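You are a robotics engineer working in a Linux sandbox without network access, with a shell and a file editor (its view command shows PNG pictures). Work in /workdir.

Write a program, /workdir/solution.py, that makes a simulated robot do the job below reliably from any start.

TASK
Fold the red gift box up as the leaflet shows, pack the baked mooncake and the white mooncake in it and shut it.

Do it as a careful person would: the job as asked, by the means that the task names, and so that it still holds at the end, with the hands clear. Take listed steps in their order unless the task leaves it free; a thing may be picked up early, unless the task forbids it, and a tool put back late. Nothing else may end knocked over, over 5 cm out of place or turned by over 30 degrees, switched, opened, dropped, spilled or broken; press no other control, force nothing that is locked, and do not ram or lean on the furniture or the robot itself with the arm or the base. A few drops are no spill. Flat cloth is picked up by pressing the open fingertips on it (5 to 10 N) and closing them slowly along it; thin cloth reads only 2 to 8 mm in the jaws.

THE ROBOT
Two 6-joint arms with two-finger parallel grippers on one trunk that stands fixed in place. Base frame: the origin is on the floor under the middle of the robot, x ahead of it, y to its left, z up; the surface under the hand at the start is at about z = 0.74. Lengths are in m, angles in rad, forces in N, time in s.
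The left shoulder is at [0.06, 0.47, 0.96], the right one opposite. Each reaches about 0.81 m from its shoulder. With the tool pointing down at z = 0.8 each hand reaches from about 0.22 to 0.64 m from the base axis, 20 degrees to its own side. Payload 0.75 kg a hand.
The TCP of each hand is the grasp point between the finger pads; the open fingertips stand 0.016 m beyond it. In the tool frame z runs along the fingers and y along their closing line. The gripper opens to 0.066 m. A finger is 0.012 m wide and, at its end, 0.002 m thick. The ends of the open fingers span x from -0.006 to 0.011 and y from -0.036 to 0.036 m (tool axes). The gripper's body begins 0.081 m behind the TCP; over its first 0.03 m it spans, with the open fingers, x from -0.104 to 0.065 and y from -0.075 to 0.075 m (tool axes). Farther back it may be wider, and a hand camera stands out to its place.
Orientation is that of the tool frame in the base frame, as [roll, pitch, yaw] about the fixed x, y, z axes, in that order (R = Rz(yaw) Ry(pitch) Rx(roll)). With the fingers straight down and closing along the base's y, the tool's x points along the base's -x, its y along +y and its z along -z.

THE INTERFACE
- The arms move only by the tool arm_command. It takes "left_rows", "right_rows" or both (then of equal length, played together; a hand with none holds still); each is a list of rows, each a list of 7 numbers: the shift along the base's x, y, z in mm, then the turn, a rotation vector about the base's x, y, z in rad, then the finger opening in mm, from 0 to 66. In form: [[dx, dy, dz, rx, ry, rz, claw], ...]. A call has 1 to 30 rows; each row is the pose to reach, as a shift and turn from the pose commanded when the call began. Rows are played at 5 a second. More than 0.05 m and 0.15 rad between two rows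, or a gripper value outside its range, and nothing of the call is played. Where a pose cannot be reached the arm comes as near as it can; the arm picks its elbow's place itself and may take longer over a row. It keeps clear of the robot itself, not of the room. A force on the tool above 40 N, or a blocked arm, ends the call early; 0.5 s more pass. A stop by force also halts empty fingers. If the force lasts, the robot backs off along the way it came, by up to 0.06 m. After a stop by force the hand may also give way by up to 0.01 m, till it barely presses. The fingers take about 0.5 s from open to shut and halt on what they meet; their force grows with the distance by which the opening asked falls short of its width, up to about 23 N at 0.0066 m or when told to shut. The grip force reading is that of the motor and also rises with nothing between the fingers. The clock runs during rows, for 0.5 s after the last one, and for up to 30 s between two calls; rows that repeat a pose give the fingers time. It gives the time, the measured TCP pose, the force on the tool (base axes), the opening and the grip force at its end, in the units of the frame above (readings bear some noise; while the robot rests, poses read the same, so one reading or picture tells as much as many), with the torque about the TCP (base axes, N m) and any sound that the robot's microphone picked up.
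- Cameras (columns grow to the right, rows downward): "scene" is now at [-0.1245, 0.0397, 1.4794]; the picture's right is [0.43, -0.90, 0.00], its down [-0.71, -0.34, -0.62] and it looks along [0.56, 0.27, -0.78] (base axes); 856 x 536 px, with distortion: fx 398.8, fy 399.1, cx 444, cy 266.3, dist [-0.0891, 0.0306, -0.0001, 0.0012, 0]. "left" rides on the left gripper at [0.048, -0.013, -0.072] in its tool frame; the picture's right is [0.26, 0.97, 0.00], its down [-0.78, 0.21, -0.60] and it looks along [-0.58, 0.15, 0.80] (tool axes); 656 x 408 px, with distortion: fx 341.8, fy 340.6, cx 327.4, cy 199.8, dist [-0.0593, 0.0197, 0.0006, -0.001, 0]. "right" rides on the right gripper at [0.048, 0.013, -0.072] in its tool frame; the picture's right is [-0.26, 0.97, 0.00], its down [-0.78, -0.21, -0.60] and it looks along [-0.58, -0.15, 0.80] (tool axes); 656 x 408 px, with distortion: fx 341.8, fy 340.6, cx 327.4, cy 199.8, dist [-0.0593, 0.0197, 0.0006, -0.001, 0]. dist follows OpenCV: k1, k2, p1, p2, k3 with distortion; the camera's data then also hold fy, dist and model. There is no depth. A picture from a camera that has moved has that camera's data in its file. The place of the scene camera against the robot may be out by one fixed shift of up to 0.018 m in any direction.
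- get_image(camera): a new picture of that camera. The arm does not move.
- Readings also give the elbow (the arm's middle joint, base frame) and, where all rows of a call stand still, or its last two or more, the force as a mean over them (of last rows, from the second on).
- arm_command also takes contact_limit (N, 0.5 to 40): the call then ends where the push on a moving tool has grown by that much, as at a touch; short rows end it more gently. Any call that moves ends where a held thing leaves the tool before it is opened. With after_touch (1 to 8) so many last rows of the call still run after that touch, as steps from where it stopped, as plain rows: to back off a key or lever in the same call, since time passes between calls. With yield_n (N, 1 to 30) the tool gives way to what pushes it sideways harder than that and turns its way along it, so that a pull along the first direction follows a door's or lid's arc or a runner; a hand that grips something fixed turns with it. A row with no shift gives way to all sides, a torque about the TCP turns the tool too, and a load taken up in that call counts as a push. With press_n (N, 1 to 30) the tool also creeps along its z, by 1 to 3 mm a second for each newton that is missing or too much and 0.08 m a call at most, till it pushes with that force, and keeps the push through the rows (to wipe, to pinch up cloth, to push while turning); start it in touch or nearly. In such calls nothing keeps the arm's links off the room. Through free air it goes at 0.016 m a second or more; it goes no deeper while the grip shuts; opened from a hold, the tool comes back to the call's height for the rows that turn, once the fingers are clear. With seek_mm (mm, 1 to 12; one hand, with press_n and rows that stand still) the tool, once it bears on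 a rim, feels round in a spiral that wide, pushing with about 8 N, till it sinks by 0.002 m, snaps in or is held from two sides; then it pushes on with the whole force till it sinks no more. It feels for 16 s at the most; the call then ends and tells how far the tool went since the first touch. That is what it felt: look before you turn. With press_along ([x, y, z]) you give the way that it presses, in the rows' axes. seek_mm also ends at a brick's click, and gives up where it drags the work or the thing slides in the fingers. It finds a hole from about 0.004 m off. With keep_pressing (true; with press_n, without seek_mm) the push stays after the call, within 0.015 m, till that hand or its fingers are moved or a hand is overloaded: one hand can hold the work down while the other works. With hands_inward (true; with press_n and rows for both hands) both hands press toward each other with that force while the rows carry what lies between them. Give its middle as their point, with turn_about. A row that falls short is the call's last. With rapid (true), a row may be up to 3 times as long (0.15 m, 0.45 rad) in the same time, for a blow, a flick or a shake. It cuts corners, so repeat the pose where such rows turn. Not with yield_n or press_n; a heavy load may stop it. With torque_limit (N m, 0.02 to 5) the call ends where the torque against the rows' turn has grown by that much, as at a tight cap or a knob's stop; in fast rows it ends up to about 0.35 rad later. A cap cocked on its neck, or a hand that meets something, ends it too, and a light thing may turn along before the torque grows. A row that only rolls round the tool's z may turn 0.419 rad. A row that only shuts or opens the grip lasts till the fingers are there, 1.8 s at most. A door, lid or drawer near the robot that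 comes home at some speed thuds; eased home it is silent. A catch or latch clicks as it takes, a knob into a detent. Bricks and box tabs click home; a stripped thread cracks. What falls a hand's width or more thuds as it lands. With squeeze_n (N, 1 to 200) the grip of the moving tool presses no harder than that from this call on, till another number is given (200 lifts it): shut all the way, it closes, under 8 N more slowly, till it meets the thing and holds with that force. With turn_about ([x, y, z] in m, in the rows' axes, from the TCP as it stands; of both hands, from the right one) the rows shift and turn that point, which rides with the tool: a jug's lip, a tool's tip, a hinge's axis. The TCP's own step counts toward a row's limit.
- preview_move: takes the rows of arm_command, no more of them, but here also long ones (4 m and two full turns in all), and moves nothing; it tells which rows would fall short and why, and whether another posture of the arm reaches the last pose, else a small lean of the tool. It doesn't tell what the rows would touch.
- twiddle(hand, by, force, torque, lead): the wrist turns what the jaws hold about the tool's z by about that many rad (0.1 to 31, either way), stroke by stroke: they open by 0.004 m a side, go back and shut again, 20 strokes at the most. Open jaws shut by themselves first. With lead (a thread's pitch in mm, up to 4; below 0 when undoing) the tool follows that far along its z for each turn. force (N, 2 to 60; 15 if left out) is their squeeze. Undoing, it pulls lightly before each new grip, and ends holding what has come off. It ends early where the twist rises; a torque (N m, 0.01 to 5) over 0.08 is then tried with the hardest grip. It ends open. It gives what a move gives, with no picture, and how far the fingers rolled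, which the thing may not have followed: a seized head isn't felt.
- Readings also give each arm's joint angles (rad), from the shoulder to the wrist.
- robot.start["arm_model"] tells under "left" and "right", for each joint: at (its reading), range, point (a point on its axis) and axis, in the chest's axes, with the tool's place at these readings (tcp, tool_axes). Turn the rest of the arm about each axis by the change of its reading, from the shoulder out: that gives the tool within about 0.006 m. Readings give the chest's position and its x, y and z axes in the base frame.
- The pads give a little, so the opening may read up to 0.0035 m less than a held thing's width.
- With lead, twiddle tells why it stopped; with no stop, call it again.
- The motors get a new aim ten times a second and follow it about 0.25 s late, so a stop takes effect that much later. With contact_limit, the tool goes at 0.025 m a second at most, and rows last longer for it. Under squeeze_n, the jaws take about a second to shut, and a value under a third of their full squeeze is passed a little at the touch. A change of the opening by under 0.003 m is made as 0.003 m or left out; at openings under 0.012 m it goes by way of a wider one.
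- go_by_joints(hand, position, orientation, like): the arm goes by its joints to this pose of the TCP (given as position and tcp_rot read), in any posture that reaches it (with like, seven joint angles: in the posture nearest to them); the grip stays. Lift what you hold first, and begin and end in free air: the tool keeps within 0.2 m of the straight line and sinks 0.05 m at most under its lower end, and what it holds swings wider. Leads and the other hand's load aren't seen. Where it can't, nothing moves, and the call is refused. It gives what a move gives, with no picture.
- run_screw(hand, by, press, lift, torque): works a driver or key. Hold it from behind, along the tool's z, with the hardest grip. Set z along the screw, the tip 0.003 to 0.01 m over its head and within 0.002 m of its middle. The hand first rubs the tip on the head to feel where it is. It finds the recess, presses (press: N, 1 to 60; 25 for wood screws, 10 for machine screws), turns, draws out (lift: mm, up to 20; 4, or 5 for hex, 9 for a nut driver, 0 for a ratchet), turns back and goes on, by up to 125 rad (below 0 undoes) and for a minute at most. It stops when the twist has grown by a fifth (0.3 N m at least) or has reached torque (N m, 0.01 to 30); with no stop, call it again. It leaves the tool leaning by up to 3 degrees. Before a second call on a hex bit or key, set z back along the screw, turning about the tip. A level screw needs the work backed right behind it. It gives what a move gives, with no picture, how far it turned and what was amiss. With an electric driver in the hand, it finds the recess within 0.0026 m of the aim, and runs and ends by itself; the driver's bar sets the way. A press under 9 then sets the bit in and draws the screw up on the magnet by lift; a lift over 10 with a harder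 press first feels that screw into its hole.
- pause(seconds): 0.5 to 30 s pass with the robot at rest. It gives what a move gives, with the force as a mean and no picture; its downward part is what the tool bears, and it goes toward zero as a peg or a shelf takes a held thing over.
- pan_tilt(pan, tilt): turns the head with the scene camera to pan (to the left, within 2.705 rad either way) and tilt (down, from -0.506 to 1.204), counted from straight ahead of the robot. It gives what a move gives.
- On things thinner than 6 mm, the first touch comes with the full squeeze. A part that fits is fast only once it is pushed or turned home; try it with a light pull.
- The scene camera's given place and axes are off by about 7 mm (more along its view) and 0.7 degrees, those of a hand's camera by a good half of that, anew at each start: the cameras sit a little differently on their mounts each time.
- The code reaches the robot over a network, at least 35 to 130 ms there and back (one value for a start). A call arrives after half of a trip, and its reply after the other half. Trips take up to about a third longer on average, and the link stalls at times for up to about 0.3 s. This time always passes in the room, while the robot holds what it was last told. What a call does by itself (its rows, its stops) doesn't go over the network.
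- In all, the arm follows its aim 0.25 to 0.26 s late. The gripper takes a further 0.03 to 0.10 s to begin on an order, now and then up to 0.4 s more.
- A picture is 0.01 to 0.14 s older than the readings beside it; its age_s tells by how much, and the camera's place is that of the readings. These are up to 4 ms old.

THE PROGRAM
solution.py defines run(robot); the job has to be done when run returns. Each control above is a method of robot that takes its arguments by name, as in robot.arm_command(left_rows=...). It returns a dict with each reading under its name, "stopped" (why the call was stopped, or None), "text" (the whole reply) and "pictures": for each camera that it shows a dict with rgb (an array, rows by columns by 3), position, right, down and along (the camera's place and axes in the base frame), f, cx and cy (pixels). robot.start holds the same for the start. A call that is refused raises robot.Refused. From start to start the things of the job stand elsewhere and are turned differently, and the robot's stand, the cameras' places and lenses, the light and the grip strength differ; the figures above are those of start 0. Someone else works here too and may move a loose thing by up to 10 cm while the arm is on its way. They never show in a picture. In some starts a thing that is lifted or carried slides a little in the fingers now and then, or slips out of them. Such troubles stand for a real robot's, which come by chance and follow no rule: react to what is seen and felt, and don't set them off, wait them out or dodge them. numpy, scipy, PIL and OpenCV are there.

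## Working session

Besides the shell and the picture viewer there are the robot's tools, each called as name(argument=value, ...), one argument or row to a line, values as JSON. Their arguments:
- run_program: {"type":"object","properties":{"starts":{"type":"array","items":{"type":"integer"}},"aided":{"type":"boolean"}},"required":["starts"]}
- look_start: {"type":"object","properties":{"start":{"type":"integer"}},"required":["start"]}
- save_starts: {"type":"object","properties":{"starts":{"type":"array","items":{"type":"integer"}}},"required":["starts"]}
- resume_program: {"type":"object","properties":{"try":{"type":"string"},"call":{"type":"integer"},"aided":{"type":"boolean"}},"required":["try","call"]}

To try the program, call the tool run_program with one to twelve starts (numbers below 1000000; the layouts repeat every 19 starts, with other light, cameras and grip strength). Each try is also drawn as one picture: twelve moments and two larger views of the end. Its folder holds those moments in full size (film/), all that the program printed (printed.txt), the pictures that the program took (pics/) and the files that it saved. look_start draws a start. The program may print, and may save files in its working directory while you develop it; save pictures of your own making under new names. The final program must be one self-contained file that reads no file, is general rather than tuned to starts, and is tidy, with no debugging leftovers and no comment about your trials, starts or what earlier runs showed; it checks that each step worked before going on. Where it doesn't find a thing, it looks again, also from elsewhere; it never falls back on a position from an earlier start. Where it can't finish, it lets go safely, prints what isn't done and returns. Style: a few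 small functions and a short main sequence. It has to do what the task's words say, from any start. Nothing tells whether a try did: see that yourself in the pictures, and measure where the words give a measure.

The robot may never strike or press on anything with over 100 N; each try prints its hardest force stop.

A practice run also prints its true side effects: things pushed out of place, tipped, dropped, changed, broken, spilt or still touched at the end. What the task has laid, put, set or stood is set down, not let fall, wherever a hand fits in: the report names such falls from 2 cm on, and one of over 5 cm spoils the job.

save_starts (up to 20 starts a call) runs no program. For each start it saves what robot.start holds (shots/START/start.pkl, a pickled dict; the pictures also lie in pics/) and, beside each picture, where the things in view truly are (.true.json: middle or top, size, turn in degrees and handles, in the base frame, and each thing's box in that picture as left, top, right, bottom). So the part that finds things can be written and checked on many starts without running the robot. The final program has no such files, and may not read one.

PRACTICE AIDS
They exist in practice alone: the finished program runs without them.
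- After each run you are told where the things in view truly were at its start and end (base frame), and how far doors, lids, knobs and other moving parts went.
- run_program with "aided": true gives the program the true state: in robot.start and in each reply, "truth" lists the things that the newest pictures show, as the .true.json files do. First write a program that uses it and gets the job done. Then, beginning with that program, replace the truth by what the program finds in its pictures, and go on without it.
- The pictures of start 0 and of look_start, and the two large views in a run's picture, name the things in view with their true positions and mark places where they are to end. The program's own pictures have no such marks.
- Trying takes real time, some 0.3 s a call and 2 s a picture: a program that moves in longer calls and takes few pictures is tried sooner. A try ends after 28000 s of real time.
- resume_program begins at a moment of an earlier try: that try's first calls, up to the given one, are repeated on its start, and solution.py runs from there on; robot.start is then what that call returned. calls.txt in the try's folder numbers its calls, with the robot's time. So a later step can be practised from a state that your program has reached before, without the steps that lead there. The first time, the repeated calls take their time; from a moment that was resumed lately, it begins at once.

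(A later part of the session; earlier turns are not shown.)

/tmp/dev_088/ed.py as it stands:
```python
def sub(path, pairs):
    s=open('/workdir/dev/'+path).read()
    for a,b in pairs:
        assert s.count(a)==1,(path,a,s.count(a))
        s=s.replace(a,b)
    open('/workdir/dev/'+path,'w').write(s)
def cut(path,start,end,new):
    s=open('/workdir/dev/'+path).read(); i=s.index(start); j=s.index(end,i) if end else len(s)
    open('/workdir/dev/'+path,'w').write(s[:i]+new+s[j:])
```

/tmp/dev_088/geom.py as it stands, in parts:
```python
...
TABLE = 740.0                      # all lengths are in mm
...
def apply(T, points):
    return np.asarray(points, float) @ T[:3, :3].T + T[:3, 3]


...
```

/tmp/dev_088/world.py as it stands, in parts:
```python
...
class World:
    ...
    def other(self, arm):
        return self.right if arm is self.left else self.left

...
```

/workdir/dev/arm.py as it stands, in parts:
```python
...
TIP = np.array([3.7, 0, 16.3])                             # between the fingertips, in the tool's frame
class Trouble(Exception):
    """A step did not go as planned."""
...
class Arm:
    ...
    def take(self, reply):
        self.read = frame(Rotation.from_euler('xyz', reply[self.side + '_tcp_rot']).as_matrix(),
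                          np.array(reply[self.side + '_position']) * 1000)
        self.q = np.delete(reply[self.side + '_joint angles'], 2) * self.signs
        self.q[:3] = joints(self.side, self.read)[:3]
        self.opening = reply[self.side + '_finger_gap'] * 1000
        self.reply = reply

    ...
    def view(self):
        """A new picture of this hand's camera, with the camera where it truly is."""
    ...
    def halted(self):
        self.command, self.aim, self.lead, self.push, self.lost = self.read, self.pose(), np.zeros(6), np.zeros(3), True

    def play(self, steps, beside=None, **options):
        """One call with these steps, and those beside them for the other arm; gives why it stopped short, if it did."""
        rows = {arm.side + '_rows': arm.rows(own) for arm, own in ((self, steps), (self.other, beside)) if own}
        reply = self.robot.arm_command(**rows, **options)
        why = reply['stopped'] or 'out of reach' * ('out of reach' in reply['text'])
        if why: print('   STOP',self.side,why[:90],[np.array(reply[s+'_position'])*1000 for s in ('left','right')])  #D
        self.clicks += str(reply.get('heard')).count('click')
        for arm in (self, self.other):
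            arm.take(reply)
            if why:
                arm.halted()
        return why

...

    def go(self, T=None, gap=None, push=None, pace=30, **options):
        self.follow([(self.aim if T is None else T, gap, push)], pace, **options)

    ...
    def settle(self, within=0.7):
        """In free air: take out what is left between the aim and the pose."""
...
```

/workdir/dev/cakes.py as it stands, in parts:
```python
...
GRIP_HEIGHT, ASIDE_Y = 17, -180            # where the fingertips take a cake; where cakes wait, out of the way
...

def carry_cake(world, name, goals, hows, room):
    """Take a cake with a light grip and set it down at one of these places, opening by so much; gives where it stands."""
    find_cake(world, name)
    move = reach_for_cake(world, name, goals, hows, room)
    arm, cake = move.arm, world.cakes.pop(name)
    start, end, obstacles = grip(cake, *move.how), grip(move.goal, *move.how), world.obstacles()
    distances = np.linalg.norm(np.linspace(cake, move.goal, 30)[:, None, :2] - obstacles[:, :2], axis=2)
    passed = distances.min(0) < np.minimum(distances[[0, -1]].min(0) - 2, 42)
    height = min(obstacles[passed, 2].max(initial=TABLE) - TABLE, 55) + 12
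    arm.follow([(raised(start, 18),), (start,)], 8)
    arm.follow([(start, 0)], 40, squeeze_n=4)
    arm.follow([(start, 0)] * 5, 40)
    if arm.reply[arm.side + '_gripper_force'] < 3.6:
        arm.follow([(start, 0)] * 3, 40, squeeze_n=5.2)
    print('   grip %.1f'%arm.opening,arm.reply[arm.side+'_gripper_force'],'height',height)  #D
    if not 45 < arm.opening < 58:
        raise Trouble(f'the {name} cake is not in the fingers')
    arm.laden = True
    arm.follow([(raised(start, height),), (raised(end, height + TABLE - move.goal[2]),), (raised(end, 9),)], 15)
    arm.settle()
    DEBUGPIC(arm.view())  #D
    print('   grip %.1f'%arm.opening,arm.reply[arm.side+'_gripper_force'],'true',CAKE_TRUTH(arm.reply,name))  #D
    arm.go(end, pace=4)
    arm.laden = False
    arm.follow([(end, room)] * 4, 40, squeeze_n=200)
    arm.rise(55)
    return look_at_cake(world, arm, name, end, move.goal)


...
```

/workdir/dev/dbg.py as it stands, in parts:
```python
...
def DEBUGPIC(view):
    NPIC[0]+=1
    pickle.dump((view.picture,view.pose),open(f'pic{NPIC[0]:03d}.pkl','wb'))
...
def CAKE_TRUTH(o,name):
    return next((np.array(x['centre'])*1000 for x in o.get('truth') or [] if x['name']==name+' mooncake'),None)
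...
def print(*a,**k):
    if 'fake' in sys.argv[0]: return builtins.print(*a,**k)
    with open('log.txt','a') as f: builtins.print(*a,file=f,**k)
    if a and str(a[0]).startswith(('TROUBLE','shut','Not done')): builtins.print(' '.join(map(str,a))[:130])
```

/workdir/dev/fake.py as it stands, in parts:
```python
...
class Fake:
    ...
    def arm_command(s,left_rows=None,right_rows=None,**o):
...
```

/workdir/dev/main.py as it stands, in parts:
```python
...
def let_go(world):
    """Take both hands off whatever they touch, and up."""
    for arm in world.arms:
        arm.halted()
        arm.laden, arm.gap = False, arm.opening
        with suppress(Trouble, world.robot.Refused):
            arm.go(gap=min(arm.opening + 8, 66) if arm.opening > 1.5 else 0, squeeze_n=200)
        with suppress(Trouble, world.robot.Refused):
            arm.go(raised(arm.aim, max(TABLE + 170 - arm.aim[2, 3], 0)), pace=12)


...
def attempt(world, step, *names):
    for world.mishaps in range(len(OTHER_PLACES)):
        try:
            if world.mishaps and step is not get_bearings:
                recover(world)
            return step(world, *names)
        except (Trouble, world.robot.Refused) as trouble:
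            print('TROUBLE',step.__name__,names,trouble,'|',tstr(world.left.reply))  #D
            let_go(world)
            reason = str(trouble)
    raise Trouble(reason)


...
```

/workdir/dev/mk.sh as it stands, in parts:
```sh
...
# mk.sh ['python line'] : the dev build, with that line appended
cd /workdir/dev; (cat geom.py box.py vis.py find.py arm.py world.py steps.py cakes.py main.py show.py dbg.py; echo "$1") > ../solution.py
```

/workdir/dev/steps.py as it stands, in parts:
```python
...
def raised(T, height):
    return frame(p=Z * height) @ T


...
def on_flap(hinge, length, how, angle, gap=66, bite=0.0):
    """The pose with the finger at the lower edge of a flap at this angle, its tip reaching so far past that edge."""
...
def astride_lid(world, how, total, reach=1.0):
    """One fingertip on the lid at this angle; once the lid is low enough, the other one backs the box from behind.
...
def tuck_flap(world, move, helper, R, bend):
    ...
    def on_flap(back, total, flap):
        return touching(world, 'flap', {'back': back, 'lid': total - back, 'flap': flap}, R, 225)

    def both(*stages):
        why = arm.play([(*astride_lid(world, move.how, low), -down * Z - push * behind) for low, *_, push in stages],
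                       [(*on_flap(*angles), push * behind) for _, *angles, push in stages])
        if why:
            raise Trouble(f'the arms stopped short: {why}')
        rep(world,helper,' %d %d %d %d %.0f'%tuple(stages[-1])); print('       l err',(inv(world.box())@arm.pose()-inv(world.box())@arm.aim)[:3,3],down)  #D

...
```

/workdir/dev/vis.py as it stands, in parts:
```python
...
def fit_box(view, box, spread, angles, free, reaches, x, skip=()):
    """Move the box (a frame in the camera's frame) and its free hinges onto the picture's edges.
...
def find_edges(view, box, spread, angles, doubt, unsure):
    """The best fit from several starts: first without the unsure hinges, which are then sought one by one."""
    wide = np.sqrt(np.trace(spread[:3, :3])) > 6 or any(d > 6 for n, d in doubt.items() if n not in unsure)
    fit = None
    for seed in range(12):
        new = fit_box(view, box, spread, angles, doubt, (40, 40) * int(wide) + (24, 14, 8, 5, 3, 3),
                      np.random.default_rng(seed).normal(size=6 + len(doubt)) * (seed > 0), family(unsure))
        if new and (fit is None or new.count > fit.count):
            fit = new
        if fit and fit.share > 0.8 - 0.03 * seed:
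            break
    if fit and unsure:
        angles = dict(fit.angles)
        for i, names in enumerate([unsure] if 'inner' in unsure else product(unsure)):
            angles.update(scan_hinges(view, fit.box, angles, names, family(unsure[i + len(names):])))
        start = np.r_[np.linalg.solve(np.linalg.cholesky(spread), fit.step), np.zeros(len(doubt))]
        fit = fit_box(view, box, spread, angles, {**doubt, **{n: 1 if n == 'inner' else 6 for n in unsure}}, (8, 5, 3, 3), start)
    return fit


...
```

```bash
cd /workdir/dev; python3 - <<'E'
from ed import *
cut('arm.py',"    def play(self, steps, beside=None, **options):","    def go(self, T=None",'''    def call(self, steps, beside, options):
        """One call with these steps, and those beside them for the other arm; gives why it stopped short, if it did."""
        rows = {arm.side + '_rows': arm.rows(own) for arm, own in ((self, steps), (self.other, beside)) if own}
        count = max(map(len, rows.values()))
        reply = self.robot.arm_command(**{key: own + own[-1:] * (count - len(own)) for key, own in rows.items()}, **options)
        why = reply['stopped'] or 'out of reach' * ('out of reach' in reply['text'])
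        if why: print('   STOP',self.side,why[:90],[np.array(reply[s+'_position'])*1000 for s in ('left','right')])  #D
        self.clicks += str(reply.get('heard')).count('click')
        for arm in (self, self.other):
            arm.take(reply)
            if why:
                arm.halted()
        INJECT(self)  #D
        return why

    def play(self, steps, beside=None, **options):
        """Play these steps. Springy card that slips in the jaws stops a call; both hands then go on with the rest."""
        held = self.other.aim, self.other.gap, self.other.push
        for _ in range(len(steps) + 4):
            why = self.call(steps, beside, options)
            if not why:
                return
            if 'left the tool' not in why:
                break
            if self.laden:
                self.laden = False
                raise Trouble('the cake has slipped from the fingers')
            done = min(int(re.search(r'row (\\d+)', why + ' row 26')[1]), len(steps) - 1)
            steps, beside, options = steps[done:], (beside or [held] * len(steps))[done:], {}
        raise Trouble(f'the {self.side} arm stopped short: {why}')

    def follow(self, path, pace=8, **options):
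        steps = self.steps(path, pace)
        for i in range(0, len(steps), 26):
            self.play(steps[i:i + 26], **options)

''')
sub('steps.py',[('''        why = arm.play([(*astride_lid(world, move.how, low), -down * Z - push * behind) for low, *_, push in stages],
                       [(*on_flap(*angles), push * behind) for _, *angles, push in stages])
        if why:
            raise Trouble(f'the arms stopped short: {why}')
''','''        arm.play([(*astride_lid(world, move.how, low), -down * Z - push * behind) for low, *_, push in stages],
                 [(*on_flap(*angles), push * behind) for _, *angles, push in stages])
''')])
sub('vis.py',[('''        start = np.r_[np.linalg.solve(np.linalg.cholesky(spread), fit.step), np.zeros(len(doubt))]
        fit = fit_box(view, box, spread, angles, {**doubt, **{n: 1 if n == 'inner' else 6 for n in unsure}}, (8, 5, 3, 3), start)
''','''        free = {**doubt, **{n: 1 if n == 'inner' else 6 for n in unsure}}
        start = np.r_[np.linalg.solve(np.linalg.cholesky(spread), fit.step), np.zeros(len(free))]
        fit = fit_box(view, box, spread, angles, free, (8, 5, 3, 3), start)
''')])
sub('cakes.py',[('''    arm.laden = True
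    arm.follow([(raised(start, height),), (raised(end, height + TABLE - move.goal[2]),), (raised(end, 9),)], 15)
    arm.settle()
    DEBUGPIC(arm.view())  #D
    print('   grip %.1f'%arm.opening,arm.reply[arm.side+'_gripper_force'],'true',CAKE_TRUTH(arm.reply,name))  #D
    arm.go(end, pace=4)
    arm.laden = False
''','''    convey(arm, start, end, TABLE + height)
'''),
('''def carry_cake(world''','''def convey(arm, start, end, clear):
    """Bring the cake in the fingers from the one pose to the other with its foot this high; if stopped, put it back."""
    def aloft(T):
        return raised(T, clear + GRIP_HEIGHT - apply(T, TIP)[2])

    arm.laden = True
    try:
        arm.follow([(aloft(start),), (aloft(end),), (raised(end, 9),)], 15)
        arm.settle()
        print('   grip %.1f'%arm.opening,arm.reply[arm.side+'_gripper_force'])  #D
        arm.go(end, pace=4)
    except Trouble:
        if arm.laden:
            arm.follow([(aloft(arm.aim),), (aloft(start),), (start,)], 8)
        raise
    finally:
        arm.laden = False


def carry_cake(world''')])
sub('main.py',[("        arm.laden, arm.gap = False, arm.opening\n","        arm.gap = arm.opening\n"),
 ("except (Trouble, world.robot.Refused) as trouble:\n            print('TROUBLE'","except (Trouble, world.robot.Refused, ValueError) as trouble:\n            if isinstance(trouble,ValueError): import traceback; print('TROUBLE CRASH',traceback.format_exc())  #D\n            print('TROUBLE'")])
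open('dbg.py','a').write('''
FAULTS={'rate':0,'dice':None,'calm':0}
def INJECT(arm):
    f=FAULTS
    if not f['rate']: return
    if f['dice'] is None: f['dice']=np.random.default_rng(int(abs(arm.robot.start['left_position'][0])*1e4+abs(arm.robot.start['right_position'][1])*1e6))
    f['calm']-=1
    low=min(a.aim[2,3] for a in (arm,arm.other))<TABLE+120
    if f['calm']<0 and low and f['dice'].random()<f['rate']:
        f['calm']=60
        import traceback
        raise Trouble('injected in '+'/'.join(x.name for x in traceback.extract_stack() if x.name not in ('run','_run','attempt','INJECT','call','play','follow','go','<module>','_run_module_as_main','_run_code','run_path','_run_module_code')))
''')
E
./mk.sh; ./ff.sh 3; ./mk.sh "FAULTS['rate']=1/70"
```

```text
## 3
== 0;== 1; d to [505. 218.] ; s 20 to [504. 176.] ; d to [352. 176.] ; s 20 to [346. 195.] ; d to [370. 92.] ; s 50 to [332. 121.] ; d to [343. 92.] ; s 12 to [332. 93.] ; d to [388. 50.] ;== 2; d to [405. 160.] ;== 3; d to [391. 50.] ;== 4; d to [405. 160.] ; d to [405. 50.] ;== 5;== 6;== 7;== 8; plan | l 0.22 | r 0.84;== 9; plan | r 0.50 | l 0.83;== 10;== 11; haul l 0.42 grip 8.6 to [405. 160.] ;== 12;== 13;== 14; d to [405. -70.] ;== 15;== 16;== 17;== 18;== 19; plan cake (np.float64(140.0), 0) | r 0.82;== 20;sim 1152.8 calls 582 pics 109 cpu 97.2434778213501;
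```

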